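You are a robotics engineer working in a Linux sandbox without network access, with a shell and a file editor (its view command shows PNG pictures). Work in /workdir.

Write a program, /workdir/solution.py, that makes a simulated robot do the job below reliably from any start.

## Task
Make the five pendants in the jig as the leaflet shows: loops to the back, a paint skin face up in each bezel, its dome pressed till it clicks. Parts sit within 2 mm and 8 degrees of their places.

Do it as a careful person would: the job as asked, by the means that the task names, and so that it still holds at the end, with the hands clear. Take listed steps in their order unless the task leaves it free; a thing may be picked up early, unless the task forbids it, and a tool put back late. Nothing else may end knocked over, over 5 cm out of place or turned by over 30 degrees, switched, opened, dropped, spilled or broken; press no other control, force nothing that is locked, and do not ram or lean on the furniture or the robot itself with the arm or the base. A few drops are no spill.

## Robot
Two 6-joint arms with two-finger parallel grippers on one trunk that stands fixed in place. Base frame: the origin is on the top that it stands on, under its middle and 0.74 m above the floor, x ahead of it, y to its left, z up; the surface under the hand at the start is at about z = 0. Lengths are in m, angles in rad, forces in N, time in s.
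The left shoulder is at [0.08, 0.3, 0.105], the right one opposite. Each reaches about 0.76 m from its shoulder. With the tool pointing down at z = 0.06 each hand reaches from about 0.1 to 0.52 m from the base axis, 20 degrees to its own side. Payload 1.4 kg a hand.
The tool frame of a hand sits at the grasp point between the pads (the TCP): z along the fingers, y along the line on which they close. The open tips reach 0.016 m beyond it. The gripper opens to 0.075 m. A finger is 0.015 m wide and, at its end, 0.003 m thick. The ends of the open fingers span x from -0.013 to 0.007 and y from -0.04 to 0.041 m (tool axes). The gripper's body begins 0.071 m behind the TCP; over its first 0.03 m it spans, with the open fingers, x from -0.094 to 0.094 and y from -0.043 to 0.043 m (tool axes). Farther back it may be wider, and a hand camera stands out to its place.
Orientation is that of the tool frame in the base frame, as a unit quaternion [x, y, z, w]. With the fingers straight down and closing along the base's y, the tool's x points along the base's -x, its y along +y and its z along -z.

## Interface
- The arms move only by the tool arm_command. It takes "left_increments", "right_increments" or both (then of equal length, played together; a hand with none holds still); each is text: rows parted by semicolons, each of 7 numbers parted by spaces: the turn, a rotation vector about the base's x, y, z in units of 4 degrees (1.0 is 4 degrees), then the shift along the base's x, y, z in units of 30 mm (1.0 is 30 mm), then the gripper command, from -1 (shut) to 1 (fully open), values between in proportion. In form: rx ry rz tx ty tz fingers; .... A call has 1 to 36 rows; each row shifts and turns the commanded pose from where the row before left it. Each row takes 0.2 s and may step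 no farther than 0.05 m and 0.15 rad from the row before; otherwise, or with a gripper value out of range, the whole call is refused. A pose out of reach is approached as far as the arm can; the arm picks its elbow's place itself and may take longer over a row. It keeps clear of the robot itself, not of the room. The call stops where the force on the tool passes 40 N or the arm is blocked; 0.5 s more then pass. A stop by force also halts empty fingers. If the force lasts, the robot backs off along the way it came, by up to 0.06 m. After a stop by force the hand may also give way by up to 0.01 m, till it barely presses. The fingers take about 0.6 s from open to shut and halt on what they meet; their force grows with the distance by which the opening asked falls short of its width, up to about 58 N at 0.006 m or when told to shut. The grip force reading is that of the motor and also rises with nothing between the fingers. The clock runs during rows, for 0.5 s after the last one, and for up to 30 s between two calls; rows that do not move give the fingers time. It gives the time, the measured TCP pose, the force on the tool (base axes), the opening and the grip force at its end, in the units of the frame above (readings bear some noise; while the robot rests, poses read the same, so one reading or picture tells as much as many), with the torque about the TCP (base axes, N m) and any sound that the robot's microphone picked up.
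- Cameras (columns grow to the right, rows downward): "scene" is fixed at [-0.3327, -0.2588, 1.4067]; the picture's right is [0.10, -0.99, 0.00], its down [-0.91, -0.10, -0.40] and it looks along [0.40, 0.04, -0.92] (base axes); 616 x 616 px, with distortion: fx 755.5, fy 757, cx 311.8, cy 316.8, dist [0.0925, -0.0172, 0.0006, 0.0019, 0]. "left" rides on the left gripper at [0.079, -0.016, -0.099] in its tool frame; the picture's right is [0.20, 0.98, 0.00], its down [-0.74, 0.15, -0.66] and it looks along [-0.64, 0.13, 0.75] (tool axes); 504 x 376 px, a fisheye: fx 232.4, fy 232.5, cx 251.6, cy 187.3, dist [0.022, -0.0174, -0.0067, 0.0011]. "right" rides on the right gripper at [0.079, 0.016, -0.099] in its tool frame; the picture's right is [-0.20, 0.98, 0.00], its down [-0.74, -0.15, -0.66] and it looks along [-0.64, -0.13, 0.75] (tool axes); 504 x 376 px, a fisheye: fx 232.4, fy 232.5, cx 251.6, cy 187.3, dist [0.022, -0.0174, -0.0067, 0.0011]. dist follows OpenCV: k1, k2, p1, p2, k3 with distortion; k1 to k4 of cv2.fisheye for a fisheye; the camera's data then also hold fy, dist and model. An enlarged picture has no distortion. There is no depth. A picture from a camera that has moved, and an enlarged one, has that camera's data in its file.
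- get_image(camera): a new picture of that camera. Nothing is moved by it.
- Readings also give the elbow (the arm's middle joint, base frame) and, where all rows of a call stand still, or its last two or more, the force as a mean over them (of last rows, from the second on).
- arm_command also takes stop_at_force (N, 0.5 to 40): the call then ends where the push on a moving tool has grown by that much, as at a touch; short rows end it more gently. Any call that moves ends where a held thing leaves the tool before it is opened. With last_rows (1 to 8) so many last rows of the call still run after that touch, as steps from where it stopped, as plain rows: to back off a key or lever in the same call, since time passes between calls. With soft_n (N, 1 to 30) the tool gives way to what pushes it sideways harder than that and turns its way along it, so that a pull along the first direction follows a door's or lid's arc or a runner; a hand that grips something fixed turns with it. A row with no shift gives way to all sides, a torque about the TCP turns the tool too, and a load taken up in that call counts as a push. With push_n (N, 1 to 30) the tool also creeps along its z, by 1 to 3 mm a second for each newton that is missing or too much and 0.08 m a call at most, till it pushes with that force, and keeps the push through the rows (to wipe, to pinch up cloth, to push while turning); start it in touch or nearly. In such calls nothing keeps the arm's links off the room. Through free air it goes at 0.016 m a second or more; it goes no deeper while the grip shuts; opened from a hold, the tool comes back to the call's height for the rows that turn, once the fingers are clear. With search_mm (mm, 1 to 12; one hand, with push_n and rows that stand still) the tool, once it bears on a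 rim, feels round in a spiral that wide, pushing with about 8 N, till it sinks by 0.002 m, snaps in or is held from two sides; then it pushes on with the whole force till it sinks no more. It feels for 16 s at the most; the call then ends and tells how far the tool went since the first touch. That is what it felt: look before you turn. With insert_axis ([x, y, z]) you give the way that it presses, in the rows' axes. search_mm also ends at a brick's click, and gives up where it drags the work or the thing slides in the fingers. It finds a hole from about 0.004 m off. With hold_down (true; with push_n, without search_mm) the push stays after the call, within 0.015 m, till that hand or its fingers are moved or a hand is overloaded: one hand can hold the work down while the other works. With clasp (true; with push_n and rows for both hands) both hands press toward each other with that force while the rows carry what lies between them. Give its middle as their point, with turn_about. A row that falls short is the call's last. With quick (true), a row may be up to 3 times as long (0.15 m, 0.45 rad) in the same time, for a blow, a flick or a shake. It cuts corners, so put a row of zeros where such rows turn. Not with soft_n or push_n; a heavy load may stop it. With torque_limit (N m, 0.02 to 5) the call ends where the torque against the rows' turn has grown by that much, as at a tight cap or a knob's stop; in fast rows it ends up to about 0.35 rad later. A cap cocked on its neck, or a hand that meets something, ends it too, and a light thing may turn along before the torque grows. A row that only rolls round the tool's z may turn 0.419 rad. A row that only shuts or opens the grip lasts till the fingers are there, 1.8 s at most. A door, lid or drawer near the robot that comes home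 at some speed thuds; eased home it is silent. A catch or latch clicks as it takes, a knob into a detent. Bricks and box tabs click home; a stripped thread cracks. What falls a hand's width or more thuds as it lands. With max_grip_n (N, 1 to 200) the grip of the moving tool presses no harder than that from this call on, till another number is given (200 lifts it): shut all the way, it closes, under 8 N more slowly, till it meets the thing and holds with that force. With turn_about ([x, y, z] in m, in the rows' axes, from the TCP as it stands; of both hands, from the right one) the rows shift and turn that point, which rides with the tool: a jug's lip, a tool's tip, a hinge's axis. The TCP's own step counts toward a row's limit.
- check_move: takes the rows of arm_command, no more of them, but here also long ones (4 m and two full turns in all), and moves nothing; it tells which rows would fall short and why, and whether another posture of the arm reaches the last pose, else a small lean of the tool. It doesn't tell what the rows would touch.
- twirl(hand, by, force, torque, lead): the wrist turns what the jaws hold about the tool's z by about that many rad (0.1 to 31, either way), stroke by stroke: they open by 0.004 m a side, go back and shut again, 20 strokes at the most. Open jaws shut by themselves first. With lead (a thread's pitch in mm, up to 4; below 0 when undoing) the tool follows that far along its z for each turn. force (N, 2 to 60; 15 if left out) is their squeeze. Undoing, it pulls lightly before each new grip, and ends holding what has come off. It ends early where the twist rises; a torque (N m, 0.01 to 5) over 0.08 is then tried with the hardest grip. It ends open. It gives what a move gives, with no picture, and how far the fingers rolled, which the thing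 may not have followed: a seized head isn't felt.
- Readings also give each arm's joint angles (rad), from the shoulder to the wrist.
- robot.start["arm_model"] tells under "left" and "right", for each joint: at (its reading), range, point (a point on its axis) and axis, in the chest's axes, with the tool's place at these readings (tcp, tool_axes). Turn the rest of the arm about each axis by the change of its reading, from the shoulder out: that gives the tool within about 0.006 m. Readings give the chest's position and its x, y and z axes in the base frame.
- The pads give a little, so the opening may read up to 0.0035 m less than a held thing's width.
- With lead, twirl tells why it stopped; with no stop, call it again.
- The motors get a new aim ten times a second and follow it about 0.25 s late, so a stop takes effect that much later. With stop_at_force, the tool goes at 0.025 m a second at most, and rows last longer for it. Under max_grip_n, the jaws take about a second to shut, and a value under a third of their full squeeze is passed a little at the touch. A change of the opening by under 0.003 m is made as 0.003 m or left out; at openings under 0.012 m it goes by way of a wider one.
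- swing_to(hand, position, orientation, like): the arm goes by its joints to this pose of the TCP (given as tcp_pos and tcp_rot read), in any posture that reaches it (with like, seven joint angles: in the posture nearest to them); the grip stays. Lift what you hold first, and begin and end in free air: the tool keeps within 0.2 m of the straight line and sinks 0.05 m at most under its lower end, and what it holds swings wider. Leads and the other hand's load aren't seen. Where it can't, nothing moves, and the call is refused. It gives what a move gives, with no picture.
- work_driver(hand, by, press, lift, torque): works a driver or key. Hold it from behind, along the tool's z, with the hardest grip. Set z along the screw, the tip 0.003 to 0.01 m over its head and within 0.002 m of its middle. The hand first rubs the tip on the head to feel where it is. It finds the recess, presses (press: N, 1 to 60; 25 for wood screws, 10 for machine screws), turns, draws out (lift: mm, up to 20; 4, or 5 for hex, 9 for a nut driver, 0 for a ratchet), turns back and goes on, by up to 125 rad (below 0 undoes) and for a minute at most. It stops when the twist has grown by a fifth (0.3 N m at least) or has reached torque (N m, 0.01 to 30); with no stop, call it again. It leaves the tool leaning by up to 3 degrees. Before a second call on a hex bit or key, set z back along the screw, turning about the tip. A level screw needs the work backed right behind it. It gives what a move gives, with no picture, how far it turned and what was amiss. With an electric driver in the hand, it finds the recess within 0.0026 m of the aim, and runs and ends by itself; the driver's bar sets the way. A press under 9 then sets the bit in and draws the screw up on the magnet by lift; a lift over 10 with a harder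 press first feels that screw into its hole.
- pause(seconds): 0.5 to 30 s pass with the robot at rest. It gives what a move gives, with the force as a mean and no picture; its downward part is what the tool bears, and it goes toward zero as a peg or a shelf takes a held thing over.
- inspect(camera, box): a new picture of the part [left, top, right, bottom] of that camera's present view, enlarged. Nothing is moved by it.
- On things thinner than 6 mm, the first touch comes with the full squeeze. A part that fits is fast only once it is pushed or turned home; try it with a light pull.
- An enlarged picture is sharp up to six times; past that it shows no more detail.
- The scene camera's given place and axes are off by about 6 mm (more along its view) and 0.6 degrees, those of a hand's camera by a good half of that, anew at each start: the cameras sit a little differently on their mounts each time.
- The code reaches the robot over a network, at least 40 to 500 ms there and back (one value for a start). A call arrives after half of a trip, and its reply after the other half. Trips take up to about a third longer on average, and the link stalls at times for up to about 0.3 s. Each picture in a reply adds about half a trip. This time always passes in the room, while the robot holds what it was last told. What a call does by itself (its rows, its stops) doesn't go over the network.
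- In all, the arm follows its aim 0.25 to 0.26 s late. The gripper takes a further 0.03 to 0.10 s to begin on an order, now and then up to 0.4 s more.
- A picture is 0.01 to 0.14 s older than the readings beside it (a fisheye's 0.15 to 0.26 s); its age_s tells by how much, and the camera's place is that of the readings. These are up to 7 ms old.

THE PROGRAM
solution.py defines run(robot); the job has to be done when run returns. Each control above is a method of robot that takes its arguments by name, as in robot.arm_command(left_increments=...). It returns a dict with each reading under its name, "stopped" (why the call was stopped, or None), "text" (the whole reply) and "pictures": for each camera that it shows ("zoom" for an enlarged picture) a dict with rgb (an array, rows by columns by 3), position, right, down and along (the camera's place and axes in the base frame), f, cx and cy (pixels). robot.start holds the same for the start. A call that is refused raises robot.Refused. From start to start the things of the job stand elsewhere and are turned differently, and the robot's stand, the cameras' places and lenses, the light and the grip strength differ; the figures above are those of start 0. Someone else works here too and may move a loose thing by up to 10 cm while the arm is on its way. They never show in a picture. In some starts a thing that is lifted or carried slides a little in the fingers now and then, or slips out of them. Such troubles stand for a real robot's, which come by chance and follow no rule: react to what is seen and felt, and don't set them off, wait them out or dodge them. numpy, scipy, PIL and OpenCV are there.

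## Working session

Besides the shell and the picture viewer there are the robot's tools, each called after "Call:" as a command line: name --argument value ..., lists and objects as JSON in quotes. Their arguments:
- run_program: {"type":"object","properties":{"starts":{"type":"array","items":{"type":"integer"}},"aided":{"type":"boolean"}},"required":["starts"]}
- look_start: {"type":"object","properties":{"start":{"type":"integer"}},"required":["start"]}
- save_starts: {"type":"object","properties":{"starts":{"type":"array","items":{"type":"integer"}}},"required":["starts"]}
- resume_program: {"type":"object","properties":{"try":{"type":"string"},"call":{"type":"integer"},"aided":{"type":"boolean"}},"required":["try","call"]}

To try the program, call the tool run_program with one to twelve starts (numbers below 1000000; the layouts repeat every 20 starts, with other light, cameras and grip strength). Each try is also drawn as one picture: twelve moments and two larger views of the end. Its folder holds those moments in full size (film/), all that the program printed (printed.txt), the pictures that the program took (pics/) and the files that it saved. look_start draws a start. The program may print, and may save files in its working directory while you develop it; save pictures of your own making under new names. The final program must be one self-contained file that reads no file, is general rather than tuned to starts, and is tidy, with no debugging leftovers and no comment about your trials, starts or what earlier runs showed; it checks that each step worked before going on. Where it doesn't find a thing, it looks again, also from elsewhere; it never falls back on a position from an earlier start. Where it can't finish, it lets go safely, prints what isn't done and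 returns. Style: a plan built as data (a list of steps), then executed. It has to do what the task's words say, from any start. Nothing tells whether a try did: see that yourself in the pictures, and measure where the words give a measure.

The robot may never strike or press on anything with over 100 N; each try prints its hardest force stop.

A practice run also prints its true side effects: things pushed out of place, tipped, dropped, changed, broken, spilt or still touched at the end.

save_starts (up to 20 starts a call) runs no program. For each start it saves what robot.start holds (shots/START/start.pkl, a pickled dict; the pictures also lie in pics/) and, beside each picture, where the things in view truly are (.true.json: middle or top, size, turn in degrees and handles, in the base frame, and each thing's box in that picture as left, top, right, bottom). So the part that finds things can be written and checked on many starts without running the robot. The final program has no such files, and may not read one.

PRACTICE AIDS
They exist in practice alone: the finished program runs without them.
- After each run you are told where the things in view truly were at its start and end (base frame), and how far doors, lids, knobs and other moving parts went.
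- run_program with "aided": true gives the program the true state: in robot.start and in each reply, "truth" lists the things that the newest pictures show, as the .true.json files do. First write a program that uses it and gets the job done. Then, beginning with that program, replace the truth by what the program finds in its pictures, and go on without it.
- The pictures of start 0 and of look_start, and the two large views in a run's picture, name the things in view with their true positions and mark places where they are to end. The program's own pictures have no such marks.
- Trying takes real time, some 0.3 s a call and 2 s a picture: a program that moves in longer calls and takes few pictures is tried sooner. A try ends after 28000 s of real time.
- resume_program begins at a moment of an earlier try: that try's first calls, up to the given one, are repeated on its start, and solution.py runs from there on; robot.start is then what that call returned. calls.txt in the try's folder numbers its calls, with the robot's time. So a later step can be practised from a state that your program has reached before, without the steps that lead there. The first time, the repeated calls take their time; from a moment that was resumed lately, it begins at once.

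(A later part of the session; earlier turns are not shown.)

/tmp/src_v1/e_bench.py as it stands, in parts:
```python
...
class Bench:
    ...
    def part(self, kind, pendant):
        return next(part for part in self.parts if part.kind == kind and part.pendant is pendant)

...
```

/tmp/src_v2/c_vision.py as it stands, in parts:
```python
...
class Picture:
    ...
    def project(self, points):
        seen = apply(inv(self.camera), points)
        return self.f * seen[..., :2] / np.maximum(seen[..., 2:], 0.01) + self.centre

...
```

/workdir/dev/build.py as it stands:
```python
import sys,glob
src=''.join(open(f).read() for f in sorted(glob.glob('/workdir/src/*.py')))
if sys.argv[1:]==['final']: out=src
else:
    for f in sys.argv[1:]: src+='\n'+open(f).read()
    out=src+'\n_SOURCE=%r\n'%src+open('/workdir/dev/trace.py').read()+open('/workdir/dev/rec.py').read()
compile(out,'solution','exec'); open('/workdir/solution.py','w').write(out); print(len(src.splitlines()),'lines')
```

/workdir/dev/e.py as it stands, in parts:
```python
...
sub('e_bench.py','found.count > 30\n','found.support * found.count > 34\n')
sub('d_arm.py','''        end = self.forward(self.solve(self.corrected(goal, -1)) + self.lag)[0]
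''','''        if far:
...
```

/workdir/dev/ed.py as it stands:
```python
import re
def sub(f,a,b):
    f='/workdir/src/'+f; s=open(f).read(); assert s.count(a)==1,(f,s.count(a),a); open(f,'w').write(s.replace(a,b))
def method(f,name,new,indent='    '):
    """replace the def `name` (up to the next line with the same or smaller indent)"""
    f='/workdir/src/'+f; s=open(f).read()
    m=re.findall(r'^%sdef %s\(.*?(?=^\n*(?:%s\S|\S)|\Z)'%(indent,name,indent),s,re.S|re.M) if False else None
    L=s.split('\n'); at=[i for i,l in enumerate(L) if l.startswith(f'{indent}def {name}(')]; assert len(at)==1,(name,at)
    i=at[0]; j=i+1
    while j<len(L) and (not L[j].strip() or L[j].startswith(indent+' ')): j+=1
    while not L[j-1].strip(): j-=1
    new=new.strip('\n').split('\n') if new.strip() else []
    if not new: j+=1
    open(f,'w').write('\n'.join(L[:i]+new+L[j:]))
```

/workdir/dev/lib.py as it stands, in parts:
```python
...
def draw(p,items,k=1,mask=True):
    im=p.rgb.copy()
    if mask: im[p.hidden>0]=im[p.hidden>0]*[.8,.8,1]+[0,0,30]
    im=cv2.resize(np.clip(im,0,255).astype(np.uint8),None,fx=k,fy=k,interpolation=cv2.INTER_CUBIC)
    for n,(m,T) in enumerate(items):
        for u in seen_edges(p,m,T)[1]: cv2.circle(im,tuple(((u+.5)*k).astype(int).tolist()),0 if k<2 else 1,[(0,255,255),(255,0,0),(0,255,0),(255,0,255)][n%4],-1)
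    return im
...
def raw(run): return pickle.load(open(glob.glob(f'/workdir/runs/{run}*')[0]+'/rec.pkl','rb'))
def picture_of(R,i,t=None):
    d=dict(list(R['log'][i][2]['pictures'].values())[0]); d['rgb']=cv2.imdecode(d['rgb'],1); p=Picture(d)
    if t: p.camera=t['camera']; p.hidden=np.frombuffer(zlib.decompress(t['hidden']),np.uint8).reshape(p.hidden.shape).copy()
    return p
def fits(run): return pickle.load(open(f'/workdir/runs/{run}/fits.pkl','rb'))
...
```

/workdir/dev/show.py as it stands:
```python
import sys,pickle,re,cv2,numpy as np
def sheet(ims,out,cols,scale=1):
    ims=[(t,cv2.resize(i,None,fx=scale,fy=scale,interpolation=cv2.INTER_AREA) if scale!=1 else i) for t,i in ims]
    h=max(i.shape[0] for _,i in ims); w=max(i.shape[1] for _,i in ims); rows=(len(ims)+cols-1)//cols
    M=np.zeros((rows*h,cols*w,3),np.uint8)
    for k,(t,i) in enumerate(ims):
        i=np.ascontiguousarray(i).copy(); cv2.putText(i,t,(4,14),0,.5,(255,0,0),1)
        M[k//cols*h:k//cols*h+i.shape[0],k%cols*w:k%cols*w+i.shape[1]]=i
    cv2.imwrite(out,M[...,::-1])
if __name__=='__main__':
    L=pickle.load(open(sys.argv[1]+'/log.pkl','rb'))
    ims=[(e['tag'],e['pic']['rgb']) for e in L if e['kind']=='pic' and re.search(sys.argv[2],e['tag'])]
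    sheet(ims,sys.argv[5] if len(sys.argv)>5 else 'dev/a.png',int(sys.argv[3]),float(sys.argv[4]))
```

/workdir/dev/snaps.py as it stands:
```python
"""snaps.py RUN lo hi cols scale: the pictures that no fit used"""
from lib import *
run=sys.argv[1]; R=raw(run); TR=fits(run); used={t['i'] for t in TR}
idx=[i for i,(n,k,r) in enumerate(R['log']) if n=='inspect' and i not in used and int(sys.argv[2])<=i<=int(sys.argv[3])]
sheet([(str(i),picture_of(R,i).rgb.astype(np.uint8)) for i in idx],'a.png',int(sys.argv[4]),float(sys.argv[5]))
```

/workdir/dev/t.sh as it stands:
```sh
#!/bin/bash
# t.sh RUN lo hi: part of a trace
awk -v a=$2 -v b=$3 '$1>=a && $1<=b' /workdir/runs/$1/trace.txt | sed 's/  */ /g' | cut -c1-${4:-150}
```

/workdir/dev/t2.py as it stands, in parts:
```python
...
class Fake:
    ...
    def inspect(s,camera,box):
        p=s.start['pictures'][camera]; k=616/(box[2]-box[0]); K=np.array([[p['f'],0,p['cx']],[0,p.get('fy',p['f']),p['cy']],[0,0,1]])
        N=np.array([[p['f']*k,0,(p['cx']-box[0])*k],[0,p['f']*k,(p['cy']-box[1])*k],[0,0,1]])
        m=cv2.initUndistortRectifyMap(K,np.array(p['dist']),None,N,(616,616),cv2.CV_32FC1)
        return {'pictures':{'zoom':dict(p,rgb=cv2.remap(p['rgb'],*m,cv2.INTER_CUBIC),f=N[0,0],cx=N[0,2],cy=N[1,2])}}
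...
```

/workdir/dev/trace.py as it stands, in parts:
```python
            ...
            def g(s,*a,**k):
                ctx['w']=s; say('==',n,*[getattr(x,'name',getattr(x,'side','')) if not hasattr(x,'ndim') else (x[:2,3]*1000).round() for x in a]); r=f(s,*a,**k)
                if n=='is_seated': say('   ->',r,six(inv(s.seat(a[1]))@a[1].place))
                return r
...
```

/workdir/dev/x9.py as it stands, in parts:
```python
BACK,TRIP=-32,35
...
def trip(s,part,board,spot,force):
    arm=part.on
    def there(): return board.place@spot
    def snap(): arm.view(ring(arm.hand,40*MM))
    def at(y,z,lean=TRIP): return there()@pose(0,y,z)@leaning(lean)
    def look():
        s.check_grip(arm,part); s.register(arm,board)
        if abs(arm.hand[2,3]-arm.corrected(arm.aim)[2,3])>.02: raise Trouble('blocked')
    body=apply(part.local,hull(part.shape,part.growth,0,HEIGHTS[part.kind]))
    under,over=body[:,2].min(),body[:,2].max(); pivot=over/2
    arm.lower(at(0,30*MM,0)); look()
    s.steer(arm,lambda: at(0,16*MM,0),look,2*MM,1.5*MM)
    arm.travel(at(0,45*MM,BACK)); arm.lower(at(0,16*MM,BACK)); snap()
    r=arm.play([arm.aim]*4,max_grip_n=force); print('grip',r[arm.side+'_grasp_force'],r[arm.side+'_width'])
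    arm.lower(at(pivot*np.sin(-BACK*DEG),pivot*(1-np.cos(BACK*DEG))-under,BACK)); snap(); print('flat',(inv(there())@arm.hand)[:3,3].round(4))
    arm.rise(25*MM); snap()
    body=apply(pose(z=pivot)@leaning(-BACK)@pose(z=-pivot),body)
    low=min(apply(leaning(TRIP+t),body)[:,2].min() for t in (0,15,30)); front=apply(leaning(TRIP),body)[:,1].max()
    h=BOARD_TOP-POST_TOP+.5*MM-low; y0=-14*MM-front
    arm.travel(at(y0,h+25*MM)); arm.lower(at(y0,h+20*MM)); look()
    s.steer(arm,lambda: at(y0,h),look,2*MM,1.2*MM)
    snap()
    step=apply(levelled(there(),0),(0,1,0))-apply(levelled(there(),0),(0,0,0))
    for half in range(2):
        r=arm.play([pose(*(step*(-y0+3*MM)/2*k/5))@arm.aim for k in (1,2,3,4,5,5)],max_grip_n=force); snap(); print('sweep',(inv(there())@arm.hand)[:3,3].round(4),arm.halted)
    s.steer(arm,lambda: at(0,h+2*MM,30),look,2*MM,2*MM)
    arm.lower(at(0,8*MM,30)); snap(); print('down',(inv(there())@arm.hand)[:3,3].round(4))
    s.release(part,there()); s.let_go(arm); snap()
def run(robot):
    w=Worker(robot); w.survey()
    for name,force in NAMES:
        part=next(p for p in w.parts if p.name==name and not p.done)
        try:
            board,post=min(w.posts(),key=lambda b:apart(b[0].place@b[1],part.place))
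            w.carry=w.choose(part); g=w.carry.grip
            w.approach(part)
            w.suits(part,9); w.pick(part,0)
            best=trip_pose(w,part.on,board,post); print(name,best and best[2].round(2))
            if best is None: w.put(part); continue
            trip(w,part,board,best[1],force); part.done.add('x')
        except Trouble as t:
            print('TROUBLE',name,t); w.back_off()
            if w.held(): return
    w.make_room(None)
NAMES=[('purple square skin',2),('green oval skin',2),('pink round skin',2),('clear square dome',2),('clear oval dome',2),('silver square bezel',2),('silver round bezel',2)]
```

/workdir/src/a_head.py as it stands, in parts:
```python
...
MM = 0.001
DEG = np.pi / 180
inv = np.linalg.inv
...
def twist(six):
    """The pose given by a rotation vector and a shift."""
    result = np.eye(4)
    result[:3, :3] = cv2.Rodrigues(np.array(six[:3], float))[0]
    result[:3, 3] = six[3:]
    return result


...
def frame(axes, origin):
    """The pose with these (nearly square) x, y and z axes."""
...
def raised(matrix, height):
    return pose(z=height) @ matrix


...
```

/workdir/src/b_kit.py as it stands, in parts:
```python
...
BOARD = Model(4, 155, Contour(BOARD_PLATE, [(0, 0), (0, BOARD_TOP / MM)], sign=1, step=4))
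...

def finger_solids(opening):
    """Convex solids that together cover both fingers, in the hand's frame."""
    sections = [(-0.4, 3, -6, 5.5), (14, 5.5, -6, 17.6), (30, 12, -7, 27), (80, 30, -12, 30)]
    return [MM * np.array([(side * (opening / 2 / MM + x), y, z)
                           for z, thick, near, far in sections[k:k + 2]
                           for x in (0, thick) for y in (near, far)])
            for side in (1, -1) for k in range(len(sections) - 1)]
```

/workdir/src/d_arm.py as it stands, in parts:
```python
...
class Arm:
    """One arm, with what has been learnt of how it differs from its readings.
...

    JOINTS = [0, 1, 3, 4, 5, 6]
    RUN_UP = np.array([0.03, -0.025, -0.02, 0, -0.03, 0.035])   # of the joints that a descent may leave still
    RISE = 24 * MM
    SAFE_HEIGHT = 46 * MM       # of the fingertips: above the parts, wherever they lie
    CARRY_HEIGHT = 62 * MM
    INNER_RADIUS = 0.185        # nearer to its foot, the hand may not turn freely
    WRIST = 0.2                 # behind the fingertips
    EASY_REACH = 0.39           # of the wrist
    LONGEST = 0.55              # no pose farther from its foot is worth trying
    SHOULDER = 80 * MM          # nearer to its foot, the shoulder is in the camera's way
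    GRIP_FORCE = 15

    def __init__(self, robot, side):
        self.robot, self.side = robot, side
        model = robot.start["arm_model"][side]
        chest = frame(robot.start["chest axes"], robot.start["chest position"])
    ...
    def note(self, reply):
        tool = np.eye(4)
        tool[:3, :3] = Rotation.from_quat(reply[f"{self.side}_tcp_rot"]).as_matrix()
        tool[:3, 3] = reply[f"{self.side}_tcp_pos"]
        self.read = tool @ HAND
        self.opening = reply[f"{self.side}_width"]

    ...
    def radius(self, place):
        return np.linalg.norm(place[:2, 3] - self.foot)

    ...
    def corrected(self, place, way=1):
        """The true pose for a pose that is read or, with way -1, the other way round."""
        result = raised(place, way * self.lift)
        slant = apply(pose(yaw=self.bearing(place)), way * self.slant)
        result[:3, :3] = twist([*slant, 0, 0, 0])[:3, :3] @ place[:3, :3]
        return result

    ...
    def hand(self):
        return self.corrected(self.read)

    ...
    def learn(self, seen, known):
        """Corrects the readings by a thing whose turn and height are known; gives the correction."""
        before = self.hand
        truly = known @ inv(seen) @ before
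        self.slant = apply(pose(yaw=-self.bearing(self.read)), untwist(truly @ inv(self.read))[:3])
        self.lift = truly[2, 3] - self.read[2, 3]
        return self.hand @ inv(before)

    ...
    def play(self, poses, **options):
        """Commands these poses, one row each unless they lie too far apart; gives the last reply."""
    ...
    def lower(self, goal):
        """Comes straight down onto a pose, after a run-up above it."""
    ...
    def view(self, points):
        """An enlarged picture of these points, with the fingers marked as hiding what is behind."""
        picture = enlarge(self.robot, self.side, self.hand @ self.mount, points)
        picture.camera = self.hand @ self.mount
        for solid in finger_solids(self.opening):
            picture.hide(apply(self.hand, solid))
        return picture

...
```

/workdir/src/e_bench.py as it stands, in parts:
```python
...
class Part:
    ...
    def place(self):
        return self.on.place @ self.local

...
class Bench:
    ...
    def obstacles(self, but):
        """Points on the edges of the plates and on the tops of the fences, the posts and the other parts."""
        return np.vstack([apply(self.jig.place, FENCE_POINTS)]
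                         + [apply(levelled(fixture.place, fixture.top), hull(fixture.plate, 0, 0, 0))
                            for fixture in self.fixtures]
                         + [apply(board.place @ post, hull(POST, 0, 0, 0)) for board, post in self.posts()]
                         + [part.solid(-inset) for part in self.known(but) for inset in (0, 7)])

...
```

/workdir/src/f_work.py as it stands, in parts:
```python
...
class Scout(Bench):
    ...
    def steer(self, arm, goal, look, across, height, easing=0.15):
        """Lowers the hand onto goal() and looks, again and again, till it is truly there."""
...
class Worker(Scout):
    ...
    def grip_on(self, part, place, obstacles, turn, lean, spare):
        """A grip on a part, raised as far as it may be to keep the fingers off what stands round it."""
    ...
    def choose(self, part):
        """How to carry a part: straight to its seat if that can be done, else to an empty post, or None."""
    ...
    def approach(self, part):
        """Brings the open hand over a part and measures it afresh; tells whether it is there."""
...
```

View /workdir/dev/a.png

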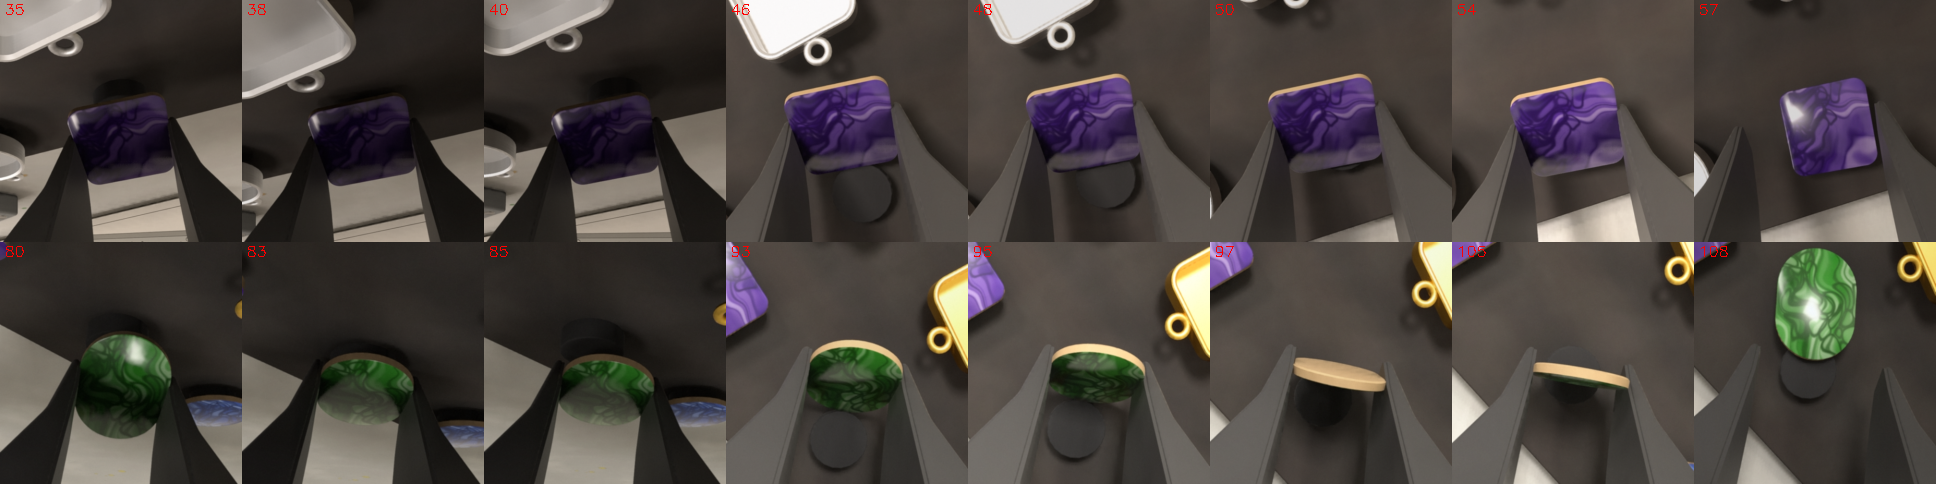

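```bash
cd /workdir; dev/t.sh 030_start0 127 140 160; dev/t.sh 030_start0 86 106 160;  cd dev; python3 - <<'E'
from lib import *
R=raw('030_start0'); TR=fits('030_start0'); ims=[]
idx=[i for i,(n,k,r) in enumerate(R['log']) if n=='inspect' and i>128][:3]+[92]
for i in idx:
    t=max((t for t in TR if t['i']==i),key=lambda t:t['support']); p=picture_of(R,i,t); ims.append((str(i),draw(p,[(BOARD,t['pose'])])))
sheet(ims,'a.png',4,.8)
E
```

```text
127 PRINT pink round skin [-1.07 0.42 2.01 1.26 1.27 0.46]
129 lower r [ 207.3 -417.7 45. ] [ 0.1 -0.1 -0.0 | -0.41 0.29 -0.63] lag [-3 3 6 -1 3 -3]
130 fit BOARD 0.99/124 x3 [ 1.0 0.7 0.2 | -2.12 6.62 -2.21] register
131 lower r [ 212.5 -415.4 31. ] [ -0.4 0.0 -0.0 | 0.33 0.05 0.27] lag [ 0 2 7 -3 5 0]
132 fit BOARD 0.91/116 x39 [ 3.3 -0.8 0.8 | -0.94 1.53 4.98] register
132 within [ -0.6 -3.4 -0.8 | -1.31 1.55 -5.47] False
133 lower r [ 210.9 -413.8 31. ] [ -0.3 0.3 -0.2 | -0.16 -0.35 -0.03] lag [ 2 2 7 -3 9 0]
134 fit BOARD 0.82/116 x39 [ 4.3 -0.9 1.1 | -2.08 2.76 5.58] register
134 within [ -0.4 -4.2 -1.4 | -1.86 2.59 -6.74] False
135 lower r [ 209.4 -410.8 31. ] [ -0.2 -0.1 0.1 | 0.22 0.02 0.18] lag [ 3 0 8 -4 9 2]
136 fit BOARD 0.81/117 x39 [ 3.9 -1.5 1.2 | -1.46 1.46 4.81] register
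136 within [ -0.9 -4.1 -1.1 | -2.81 2.48 -4.51] False
137 lower r [ 206.4 -408.2 31. ] [ -0.0 -0.0 0.3 | 0.27 -0.10 -0.25] lag [ 3 0 7 -4 9 5]
138 fit BOARD 0.92/116 x39 [-10.5 3.9 -3.1 | 1.45 -7.47 -20.75] register
138 within [ 2.0 11.0 3.4 | 9.14 -5.59 19.68] False
139 lower r [ 215.1 -414.1 31. ] [ 0.2 0.2 -0.2 | 0.41 -0.31 0.35] lag [ 4 4 5 -2 9 4]
140 fit BOARD 0.89/114 x39 [ 2.4 -0.2 0.8 | 0.21 -1.77 7.64] register
140 within [ 0.4 -2.1 -1.0 | -3.79 -0.63 -8.58] False
87 lower l [273.9 15.2 46.1] [ 0.1 -0.0 0.3 | 0.09 -0.57 -0.95] lag [ -5 15 6 -4 6 -11]
88 fit BOARD 0.93/177 x39 [ -2.3 2.6 -1.3 | -4.35 -8.35 -2.92] register
89 lower l [268.7 18.6 26.1] [ -0.2 0.2 -0.1 | 0.03 -0.02 1.13] lag [ -4 12 12 -10 6 -8]
90 fit BOARD 0.88/177 x39 [ 0.2 0.1 -0.2 | 0.32 -0.26 -0.68] register
90 within [ -0.3 0.1 0.1 | -0.10 0.02 1.90] False
91 lower l [268.3 18.3 26.1] [ -0.1 0.1 0.0 | -0.03 0.13 -0.27] lag [ -4 11 13 -11 6 -8]
92 fit BOARD 0.87/176 x39 [ -0.0 0.0 0.1 | 0.16 0.02 0.20] register
92 within [ -0.1 0.1 -0.1 | -0.15 0.33 -0.39] True
94 play {'max_grip_n': 2} w 29.6 F [-3.1, -0.2, 0.6] z 24.1 
95 PRINT sweep [-0.0036 -0.0189 0.0091] None
96 play {'max_grip_n': 2} w 29.6 F [-3.1, 0.2, 0.1] z 25.6 
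97 PRINT sweep [-0.0029 -0.0054 0.0106] None
98 lower l [292.7 27.7 28.1] [ -0.0 -0.1 0.0 | 0.04 -1.43 1.83] lag [ -4 14 13 -13 7 -9]
99 fit BOARD 0.97/160 x39 [ 0.3 -0.1 0.2 | -3.23 4.64 -0.23] register
99 within [ -0.1 0.2 -0.0 | -0.14 -6.32 -0.81] False
100 lower l [297.9 29.6 28.1] [ -0.4 0.2 -0.2 | 0.08 -1.48 1.68] lag [ -4 11 19 -21 9 -6]
101 fit BOARD 0.96/158 x39 [ -0.1 -0.0 -0.1 | -0.12 -0.17 0.07] register
101 within [ -0.3 0.1 -0.1 | 0.13 -1.47 1.68] False
102 lower l [297.9 29.6 28.1] [ -0.1 -0.2 -0.1 | -0.06 -0.84 1.54] lag [ -3 13 19 -22 11 -5]
103 fit BOARD 0.94/158 x39 [ 0.1 0.0 -0.0 | -0.10 0.12 -0.12] register
103 within [ -0.2 -0.2 -0.0 | -0.06 -0.95 1.51] True
104 lower l [298. 29.6 23. ] [ -0.8 -0.0 0.3 | -0.73 -4.33 2.69] lag [ -3 16 19 -29 16 -5]
105 PRINT down [-0.0007 -0.0024 0.0125]
106 play {'max_grip_n': 15} w 41.8 F [0.1, 0.1, 0.8] z 21.9 
```

View /workdir/dev/a.png

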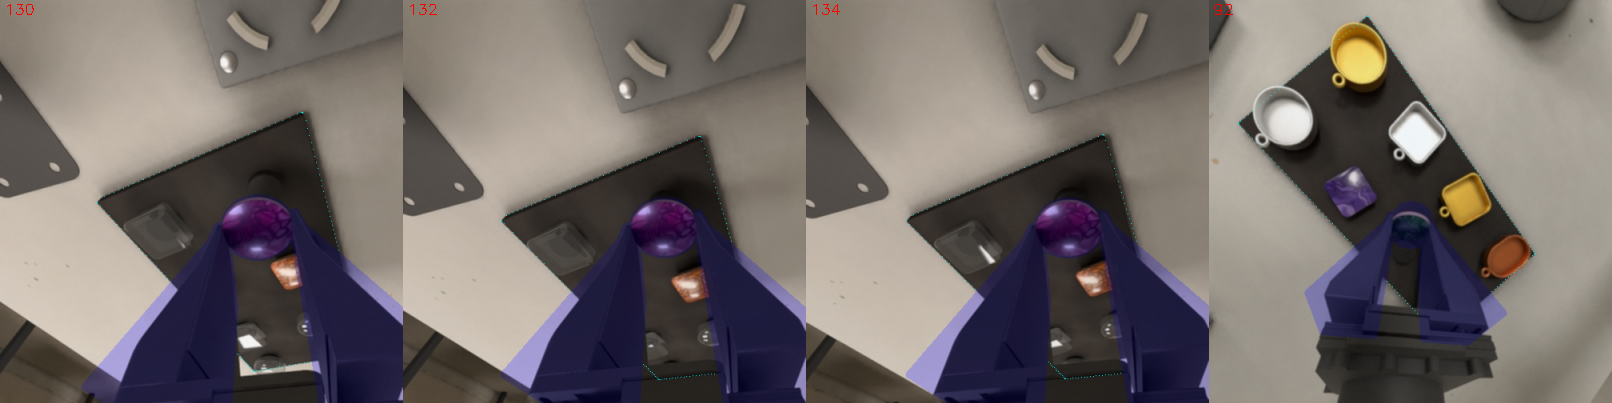

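```bash
cd /workdir/dev; python3 - <<'E'
from lib import *
R=raw('030_start0'); TR=fits('030_start0'); ims=[]
class Rb: pass
for i,side in ((92,'left'),(130,'right')):
    t=max((t for t in TR if t['i']==i),key=lambda t:t['support']); p=picture_of(R,i)
    rep=[r for n,k,r in R['log'][:i] if n=='arm_command'][-1]
    rb=Rb(); rb.start=R['start']; a=Arm(rb,side); a.note(rep); p.camera=inv(a.read)@p.camera; print(p.camera[:3,3]*1000)
    im=cv2.resize(np.clip(p.rgb*1.6,0,255).astype(np.uint8),None,fx=1.6,fy=1.6)
    for y,c in ((-40,(255,0,0)),(-30,(0,255,0)),(-20,(0,255,255)),(-10,(255,255,0))):
        u=p.project(MM*np.array([(x,y,86) for x in np.linspace(-45,45,19)]))*1.6
        for q in u: cv2.circle(im,tuple(q.astype(int).tolist()),2,c,-1)
    ims.append((str(i),im))
sheet(ims,'a.png',2,1)
E
```

```text
[ 17.02874127 -76.82385595 114.21194656]
[-16.36861907 -77.91645856 114.34178947]
```

View /workdir/dev/a.png

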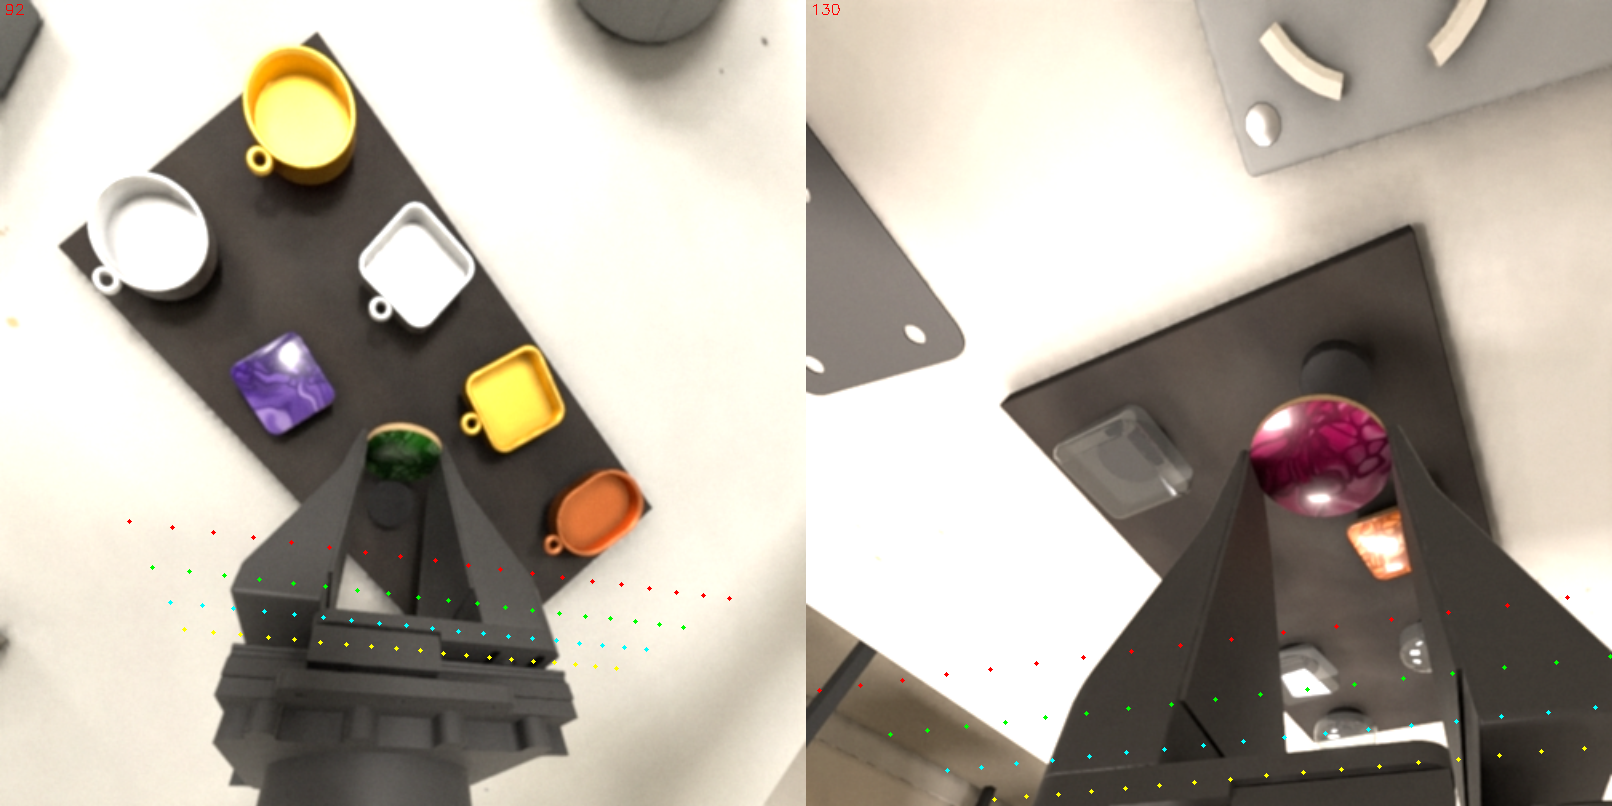

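```bash
cd /workdir/dev; python3 - <<'E'
from ed import *
import inspect; print(inspect.getsource(sub))
E
```

```text
def sub(f,a,b):
    f='/workdir/src/'+f; s=open(f).read(); assert s.count(a)==1,(f,s.count(a),a); open(f,'w').write(s.replace(a,b))
```

```bash
cd /workdir/dev; python3 - <<'E'
from ed import *
sub('b_kit.py','''def finger_solids(opening):
    """Convex solids that together cover both fingers, in the hand's frame."""
    sections = [(-0.4, 3, -6, 5.5), (14, 5.5, -6, 17.6), (30, 12, -7, 27), (80, 30, -12, 30)]
    return [MM * np.array([(side * (opening / 2 / MM + x), y, z)
                           for z, thick, near, far in sections[k:k + 2]
                           for x in (0, thick) for y in (near, far)])
            for side in (1, -1) for k in range(len(sections) - 1)]''','''def hand_solids(opening):
    """Convex solids that together cover what the camera sees of the fingers and the gripper's body."""
    sections = [(-0.4, 3, -6, 5.5), (14, 5.5, -6, 17.6), (30, 12, -7, 27), (80, 30, -12, 30)]
    fingers = [[(side * (opening / 2 / MM + x), y, z)
                for z, thick, near, far in sections[k:k + 2] for x in (0, thick) for y in (near, far)]
               for side in (1, -1) for k in range(len(sections) - 1)]
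    return MM * np.array(fingers + [list(product((-45, 45), (-25, 30), (86, 112)))])''')
sub('d_arm.py','finger_solids','hand_solids')
sub('d_arm.py','with the fingers marked as hiding what is behind','with the hand marked as hiding what is behind')
s=open('x9.py').read()
s=s.replace("r=arm.play([arm.aim]*4,max_grip_n=force); print('grip',r[arm.side+'_grasp_force'],r[arm.side+'_width'])","r=arm.play([arm.aim]*2); print('grip',r[arm.side+'_grasp_force'],r[arm.side+'_width'])")
s=s.replace("(-y0+3*MM)/2*k/5","(-y0+18*MM)/2*k/5")
s=s.replace("pivot*(1-np.cos(BACK*DEG))-under,BACK))","pivot*(1-np.cos(BACK*DEG))-under-1.5*MM,BACK))")
s=s.replace("    s.steer(arm,lambda: at(0,h+2*MM,30),look,2*MM,2*MM)\n    arm.lower(at(0,8*MM,30))","    s.steer(arm,lambda: at(0,h+8*MM,30),look,2*MM,2*MM)\n    arm.lower(at(0,5*MM,30))")
s=s.replace("for name,force in NAMES:","for name,force,turn in NAMES:")
s=s.replace("            w.approach(part)\n","""            if turn: w.carry=w.carry._replace(grip=w.grip_on(part,part.place,w.obstacles(part),g.turn+turn*DEG,g.lean,g.spare))
            w.carry.arm.GRIP_FORCE=force
            w.approach(part)
""")
s=s[:s.index('NAMES=')]+"NAMES=[('purple square skin',2,0),('orange square skin',2,45),('green oval skin',2,0),('pink round skin',2,0),('clear square dome',2,45),('clear oval dome',2,0),('silver square bezel',2,0),('silver round bezel',2,0)]\n"
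open('x9.py','w').write(s)
E
cd ..; python3 dev/build.py dev/x9.py
```

```text
1844 lines
```

Call:
run_program --starts '[0]'

```text
start 0: the program ran to its end; ended at 480 s after 249 calls; force stops 0; side effects: none; picture: runs/031_start0/film.png
truly, at the start (base frame, m): round bezel middle [0.184, -0.075, 0.02], turned -101.0 degrees; round paint skin middle [0.204, -0.432, 0.016], turned -93.0 degrees; oval bezel middle [0.253, 0.122, 0.02], turned -115.0 degrees; oval paint skin middle [0.296, 0.034, 0.016], turned -114.0 degrees; round bezel middle [0.254, -0.1, 0.02], turned -105.0 degrees; round paint skin middle [0.319, 0.1, 0.016], turned -109.0 degrees; square bezel middle [0.207, -0.009, 0.02], turned -102.0 degrees; square paint skin middle [0.213, -0.501, 0.016], turned -78.0 degrees; square bezel middle [0.229, 0.056, 0.02], turned -121.0 degrees; square paint skin middle [0.273, -0.032, 0.016], turned -99.0 degrees; round glass dome middle [0.139, -0.51, 0.021], turned -91.0 degrees; oval glass dome middle [0.222, -0.571, 0.021], turned -87.0 degrees; round glass dome middle [0.157, -0.649, 0.021], turned -83.0 degrees; square glass dome middle [0.131, -0.441, 0.021], turned -79.0 degrees; square glass dome middle [0.148, -0.58, 0.021], turned -75.0 degrees; leaflet middle [0.506, -0.311, 0.133], turned -98.0 degrees
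truly, at the end (base frame, m): round bezel middle [0.19, -0.072, 0.02], turned -101.0 degrees; round paint skin middle [0.203, -0.435, 0.016], turned 175.0 degrees; oval bezel middle [0.258, 0.125, 0.02], turned -115.0 degrees; oval paint skin middle [0.299, 0.038, 0.016], turned -71.0 degrees; round bezel middle [0.259, -0.097, 0.02], turned -105.0 degrees; round paint skin middle [0.324, 0.103, 0.016], turned -109.0 degrees; square bezel middle [0.212, -0.006, 0.02], turned -102.0 degrees; square paint skin middle [0.211, -0.506, 0.016], turned 112.0 degrees; square bezel middle [0.235, 0.058, 0.02], turned -121.0 degrees; square paint skin middle [0.278, -0.031, 0.016], turned -117.0 degrees; round glass dome middle [0.139, -0.515, 0.021], turned -90.0 degrees; oval glass dome middle [0.222, -0.578, 0.021], turned -87.0 degrees; round glass dome middle [0.158, -0.654, 0.021], turned -82.0 degrees; square glass dome middle [0.128, -0.408, 0.012], turned 137.0 degrees; dome board middle [0.181, -0.545, 0.008], turned -82.0 degrees; bezel board middle [0.256, 0.016, 0.008], turned -109.0 degrees
purple square skin [0.49 0.67 1.57 1.27 1.07 0.89]
grip 5.6 0.0326
flat [-0.0003  0.0012 -0.0009]
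sweep [ 0.0013 -0.0088  0.008 ] None
sweep [0.0013 0.0175 0.0014] None
down [0.0006 0.0011 0.0041]
orange square skin [-1.26  0.53  1.83  1.28  1.19  0.61]
grip 6.8 0.0425
Traceback (most recent call last):
  File "solution.py", line 1933, in run
    try: _run(rec)
         ~~~~^^^^^
  File "solution.py", line 1832, in run
    w.carry=w.choose(part); g=w.carry.grip
                              ^^^^^^^^^^^^
AttributeError: 'NoneType' object has no attribute 'grip'
```

```bash
cd /workdir; grep -E "PRINT" runs/031_start0/trace.txt | cut -c1-150 | tail -32; cd dev; python3 snaps.py 031_start0 20 250 8 0.44
```

```text
26 PRINT purple square skin [0.49 0.67 1.57 1.27 1.07 0.89]
34 PRINT grip 5.6 0.0326
36 PRINT flat [-0.0003  0.0012 -0.0009]
46 PRINT sweep [ 0.0013 -0.0088  0.008 ] None
48 PRINT sweep [0.0013 0.0175 0.0014] None
54 PRINT down [0.0006 0.0011 0.0041]
70 PRINT orange square skin [-1.26  0.53  1.83  1.28  1.19  0.61]
79 PRINT grip 6.8 0.0425
81 PRINT flat [-0.0002  0.0013 -0.0016]
91 PRINT sweep [ 0.0013 -0.0075  0.0094] None
93 PRINT sweep [0.0012 0.0144 0.0093] None
99 PRINT down [0.0007 0.0002 0.0042]
117 PRINT green oval skin [0.55 0.84 1.27 1.43 1.1  0.82]
126 PRINT grip 6.7 0.0296
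128 PRINT flat [0.     0.0029 0.0016]
138 PRINT sweep [-0.0021 -0.0106  0.0119] None
140 PRINT sweep [-0.0008  0.0163  0.0115] None
146 PRINT down [-0.0018 -0.0019  0.0074]
166 PRINT pink round skin [-1.09  0.42  2.    1.26  1.28  0.45]
177 PRINT grip 5.9 0.0354
179 PRINT flat [0.0002 0.0003 0.0002]
189 PRINT sweep [ 0.0008 -0.0062  0.0065] None
191 PRINT sweep [0.0016 0.0135 0.0073] None
195 PRINT down [ 0.0006 -0.      0.0047]
216 PRINT clear square dome [-1.32  0.37  2.08  1.28  1.4   0.24]
225 PRINT grip 6.8 0.0425
227 PRINT flat [0.0001 0.0022 0.0037]
237 PRINT sweep [ 0.0026 -0.0173  0.0173] None
239 PRINT sweep [0.0018 0.0054 0.0211] None
245 PRINT down [ 0.0012 -0.0094  0.0158]
```

View /workdir/dev/a.png

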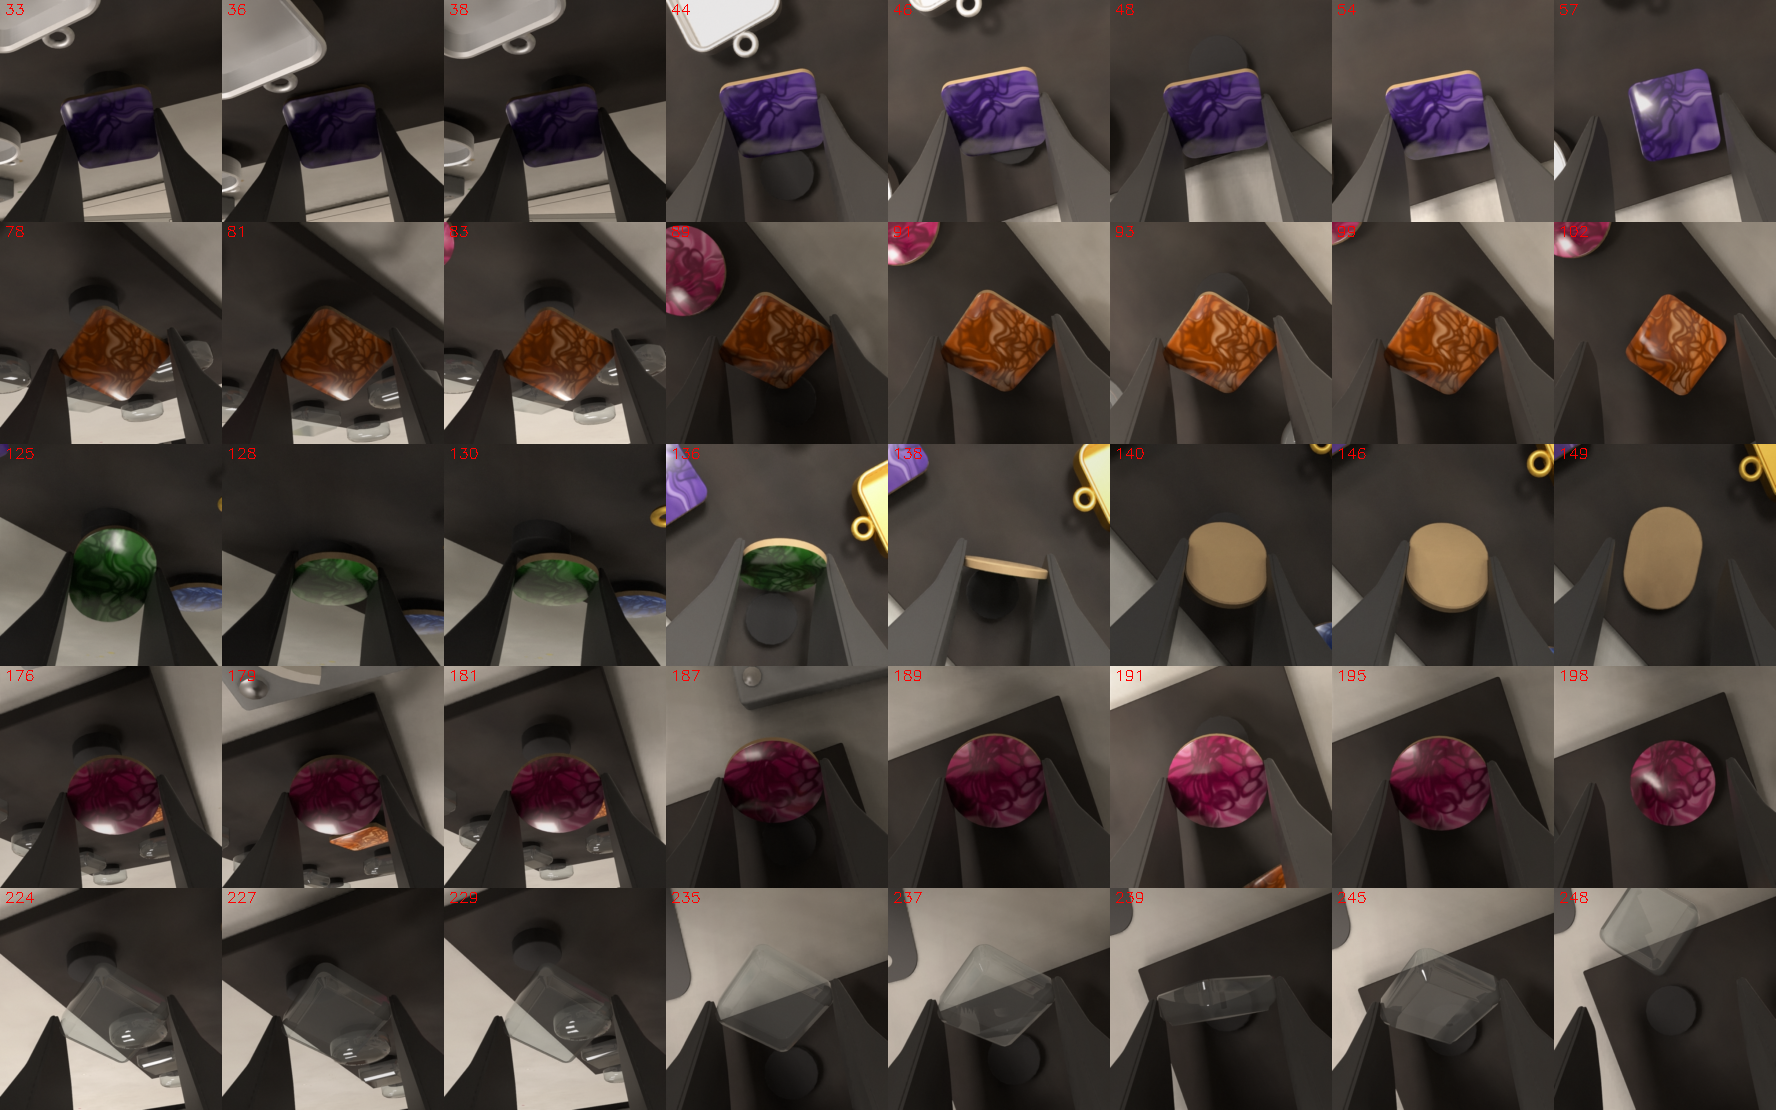

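```bash
cd /workdir/dev; cat > lift.py <<'E'
from lib import *
run=sys.argv[1]; R=raw(run); TR=fits(run)
class Rb: start=R['start']
A={s:Arm(Rb,s) for s in ('left','right')}
for i,(n,k,r) in enumerate(R['log']):
    if n=='arm_command':
        for a in A.values(): a.note(r)
    T=[t for t in TR if t['i']==i and t['name']=='BOARD' and t['who']=='seek']
    if n=='inspect' and T:
        t=max(T,key=lambda t:t['support']); a=A[k['camera']]; p=picture_of(R,i)
        if not hasattr(a,'m2'):
            f=max((u for u in TR if u['name']=='other' and R['log'][u['i']][1].get('camera')==a.side and u['who']=='<genexpr>'),key=lambda u:u['support']); a.m2=inv(f['pose'])@f['camera']
        seen=inv(t['camera'])@t['pose']; hand=inv(seen)@inv(a.m2)   # hand in board frame
        up=hand[2,:3]; upr=a.read[2,:3]; lean=np.degrees(np.arctan2(-upr[1],upr[2]))
        print(i,a.side[0],'%.2f'%t['support'],'r %.0f lean %5.1f'%(a.radius(a.read)*1000,lean),'lift %6.1f'%((hand[2,3]-a.read[2,3])*1000),'pred %6.1f'%(-200*(up[2]-upr[2])),'tilt x,y',np.degrees(up-upr)[:2].round(1))
E
python3 lift.py 031_start0
```

```text
15 r 0.94 r 338 lean  -0.1 lift    0.7 pred    1.2 tilt x,y [-4.2  3.8]
28 r 0.93 r 331 lean   2.3 lift   -0.3 pred   -1.0 tilt x,y [-5.3  2.3]
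30 r 0.88 r 331 lean   2.2 lift   -0.6 pred   -1.0 tilt x,y [-5.4  2. ]
41 r 0.94 r 327 lean  36.6 lift  -10.4 pred   -6.9 tilt x,y [-6.   2.4]
43 r 0.89 r 335 lean  37.9 lift  -11.0 pred   -7.3 tilt x,y [-6.2  2.3]
50 r 0.91 r 338 lean  33.6 lift  -10.0 pred   -7.3 tilt x,y [-5.9  2.7]
52 r 0.92 r 337 lean  33.4 lift   -9.9 pred   -7.0 tilt x,y [-5.9  2.7]
60 r 1.00 r 248 lean  -4.4 lift    1.0 pred   -1.1 tilt x,y [ 5.7 -1.1]
73 r 0.92 r 244 lean   1.8 lift   -5.9 pred   -1.1 tilt x,y [-4.9  2.3]
75 r 0.96 r 249 lean   2.1 lift   -5.3 pred   -0.8 tilt x,y [-4.9  2.3]
86 r 1.00 r 239 lean  36.6 lift  -14.3 pred   -6.5 tilt x,y [-5.4  2.2]
88 r 1.00 r 243 lean  37.7 lift  -15.5 pred   -7.5 tilt x,y [-5.3  2.5]
95 r 1.00 r 254 lean  33.8 lift  -14.9 pred   -6.9 tilt x,y [-4.9  2.8]
97 r 1.00 r 252 lean  33.3 lift  -14.5 pred   -6.7 tilt x,y [-5.   2.7]
108 l 0.96 r 367 lean  -0.3 lift   -0.5 pred    0.1 tilt x,y [ 0.6 -1.6]
120 l 0.97 r 361 lean  -1.7 lift   -0.2 pred   -0.1 tilt x,y [-0.8 -1.2]
122 l 0.94 r 363 lean  -0.8 lift    0.5 pred    0.1 tilt x,y [0.6 0.5]
133 l 0.95 r 355 lean  33.5 lift    2.7 pred    3.0 tilt x,y [ 2.  -1.1]
135 l 0.92 r 349 lean  33.6 lift    2.9 pred    3.2 tilt x,y [ 2.  -1.4]
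142 l 0.96 r 356 lean  28.4 lift    2.8 pred    2.9 tilt x,y [ 1.8 -1.6]
144 l 0.96 r 359 lean  28.1 lift    2.7 pred    2.8 tilt x,y [ 1.7 -1.5]
155 r 1.00 r 200 lean   4.5 lift   -3.7 pred   -1.1 tilt x,y [2.7 4.5]
169 r 0.99 r 188 lean   3.0 lift   -7.0 pred   -0.9 tilt x,y [-3.4  3.5]
171 r 1.00 r 192 lean   3.1 lift   -3.0 pred   -0.7 tilt x,y [-4.2  3.3]
173 r 1.00 r 191 lean   3.2 lift   -2.9 pred   -0.8 tilt x,y [-4.3  3.3]
184 r 1.00 r 179 lean  37.4 lift  -17.3 pred   -8.3 tilt x,y [-3.8  3. ]
186 r 1.00 r 186 lean  38.9 lift  -17.2 pred   -9.0 tilt x,y [-4.1  3.2]
193 r 1.00 r 199 lean  34.9 lift  -15.9 pred   -8.2 tilt x,y [-4.5  3.5]
202 r 1.00 r 154 lean  -3.0 lift    1.5 pred   -1.0 tilt x,y [ 5.5 -0.9]
219 r 1.00 r 147 lean   4.1 lift   -4.3 pred   -1.0 tilt x,y [-2.9  4.4]
221 r 1.00 r 149 lean   4.1 lift   -4.0 pred   -0.8 tilt x,y [-3.1  4.4]
232 r 1.00 r 127 lean  38.2 lift  -18.0 pred  -10.5 tilt x,y [-2.7  4. ]
234 r 1.00 r 134 lean  40.3 lift  -18.6 pred  -10.6 tilt x,y [-2.8  3.8]
241 r 1.00 r 156 lean  35.0 lift  -17.2 pred   -9.1 tilt x,y [-2.9  4. ]
243 r 1.00 r 158 lean  34.7 lift  -17.6 pred   -9.1 tilt x,y [-3.2  4. ]
```

```bash
cd /workdir/dev; python3 - <<'E'
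from ed import *
sub('d_arm.py','''        result[:3, :3] = twist([*slant, 0, 0, 0])[:3, :3] @ place[:3, :3]
        return result''','''        result[:3, :3] = twist([*slant, 0, 0, 0])[:3, :3] @ place[:3, :3]
        return raised(result, self.HINGE * (place[2, 2] - result[2, 2]))''')
sub('d_arm.py','''        self.lift = truly[2, 3] - self.read[2, 3]
''','''        self.lift += truly[2, 3] - self.hand[2, 3]
''')
sub('d_arm.py','''    EASY_REACH''','''    HINGE = 0.28                # as far behind them, the readings' slant leaves the height as it is
    EASY_REACH''') if False else None
s=open('/workdir/src/d_arm.py').read()
s=s.replace("    EASY_REACH = 0.39","    HINGE = 0.28                # the slant of the readings turns the hand about a point so far behind them\n    EASY_REACH = 0.39"); open('/workdir/src/d_arm.py','w').write(s)
s=open('x9.py').read()
s=s.replace("-under-1.5*MM,BACK))","-under-4.5*MM,BACK))")
s=s.replace("w.carry=w.choose(part); g=w.carry.grip","w.carry=w.choose(part)\n            if w.carry is None: continue\n            g=w.carry.grip")
s=s.replace("        part=next(p for p in w.parts if p.name==name and not p.done)","        part=max((p for p in w.parts if p.name==name and not p.done),key=lambda p:min(a.radius(p.place) for a in w.arms))")
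s=s[:s.index('NAMES=')]+"NAMES=[('silver square bezel',2,0),('gold square bezel',2,45),('silver round bezel',2,0),('copper oval bezel',2,0),('purple square skin',2,0),('orange square skin',2,45),('pink round skin',2,0),('clear square dome',2,45),('clear oval dome',2,0),('clear round dome',2,0)]\n"
open('x9.py','w').write(s)
E
cd ..; python3 dev/build.py dev/x9.py
```

```text
1847 lines
```

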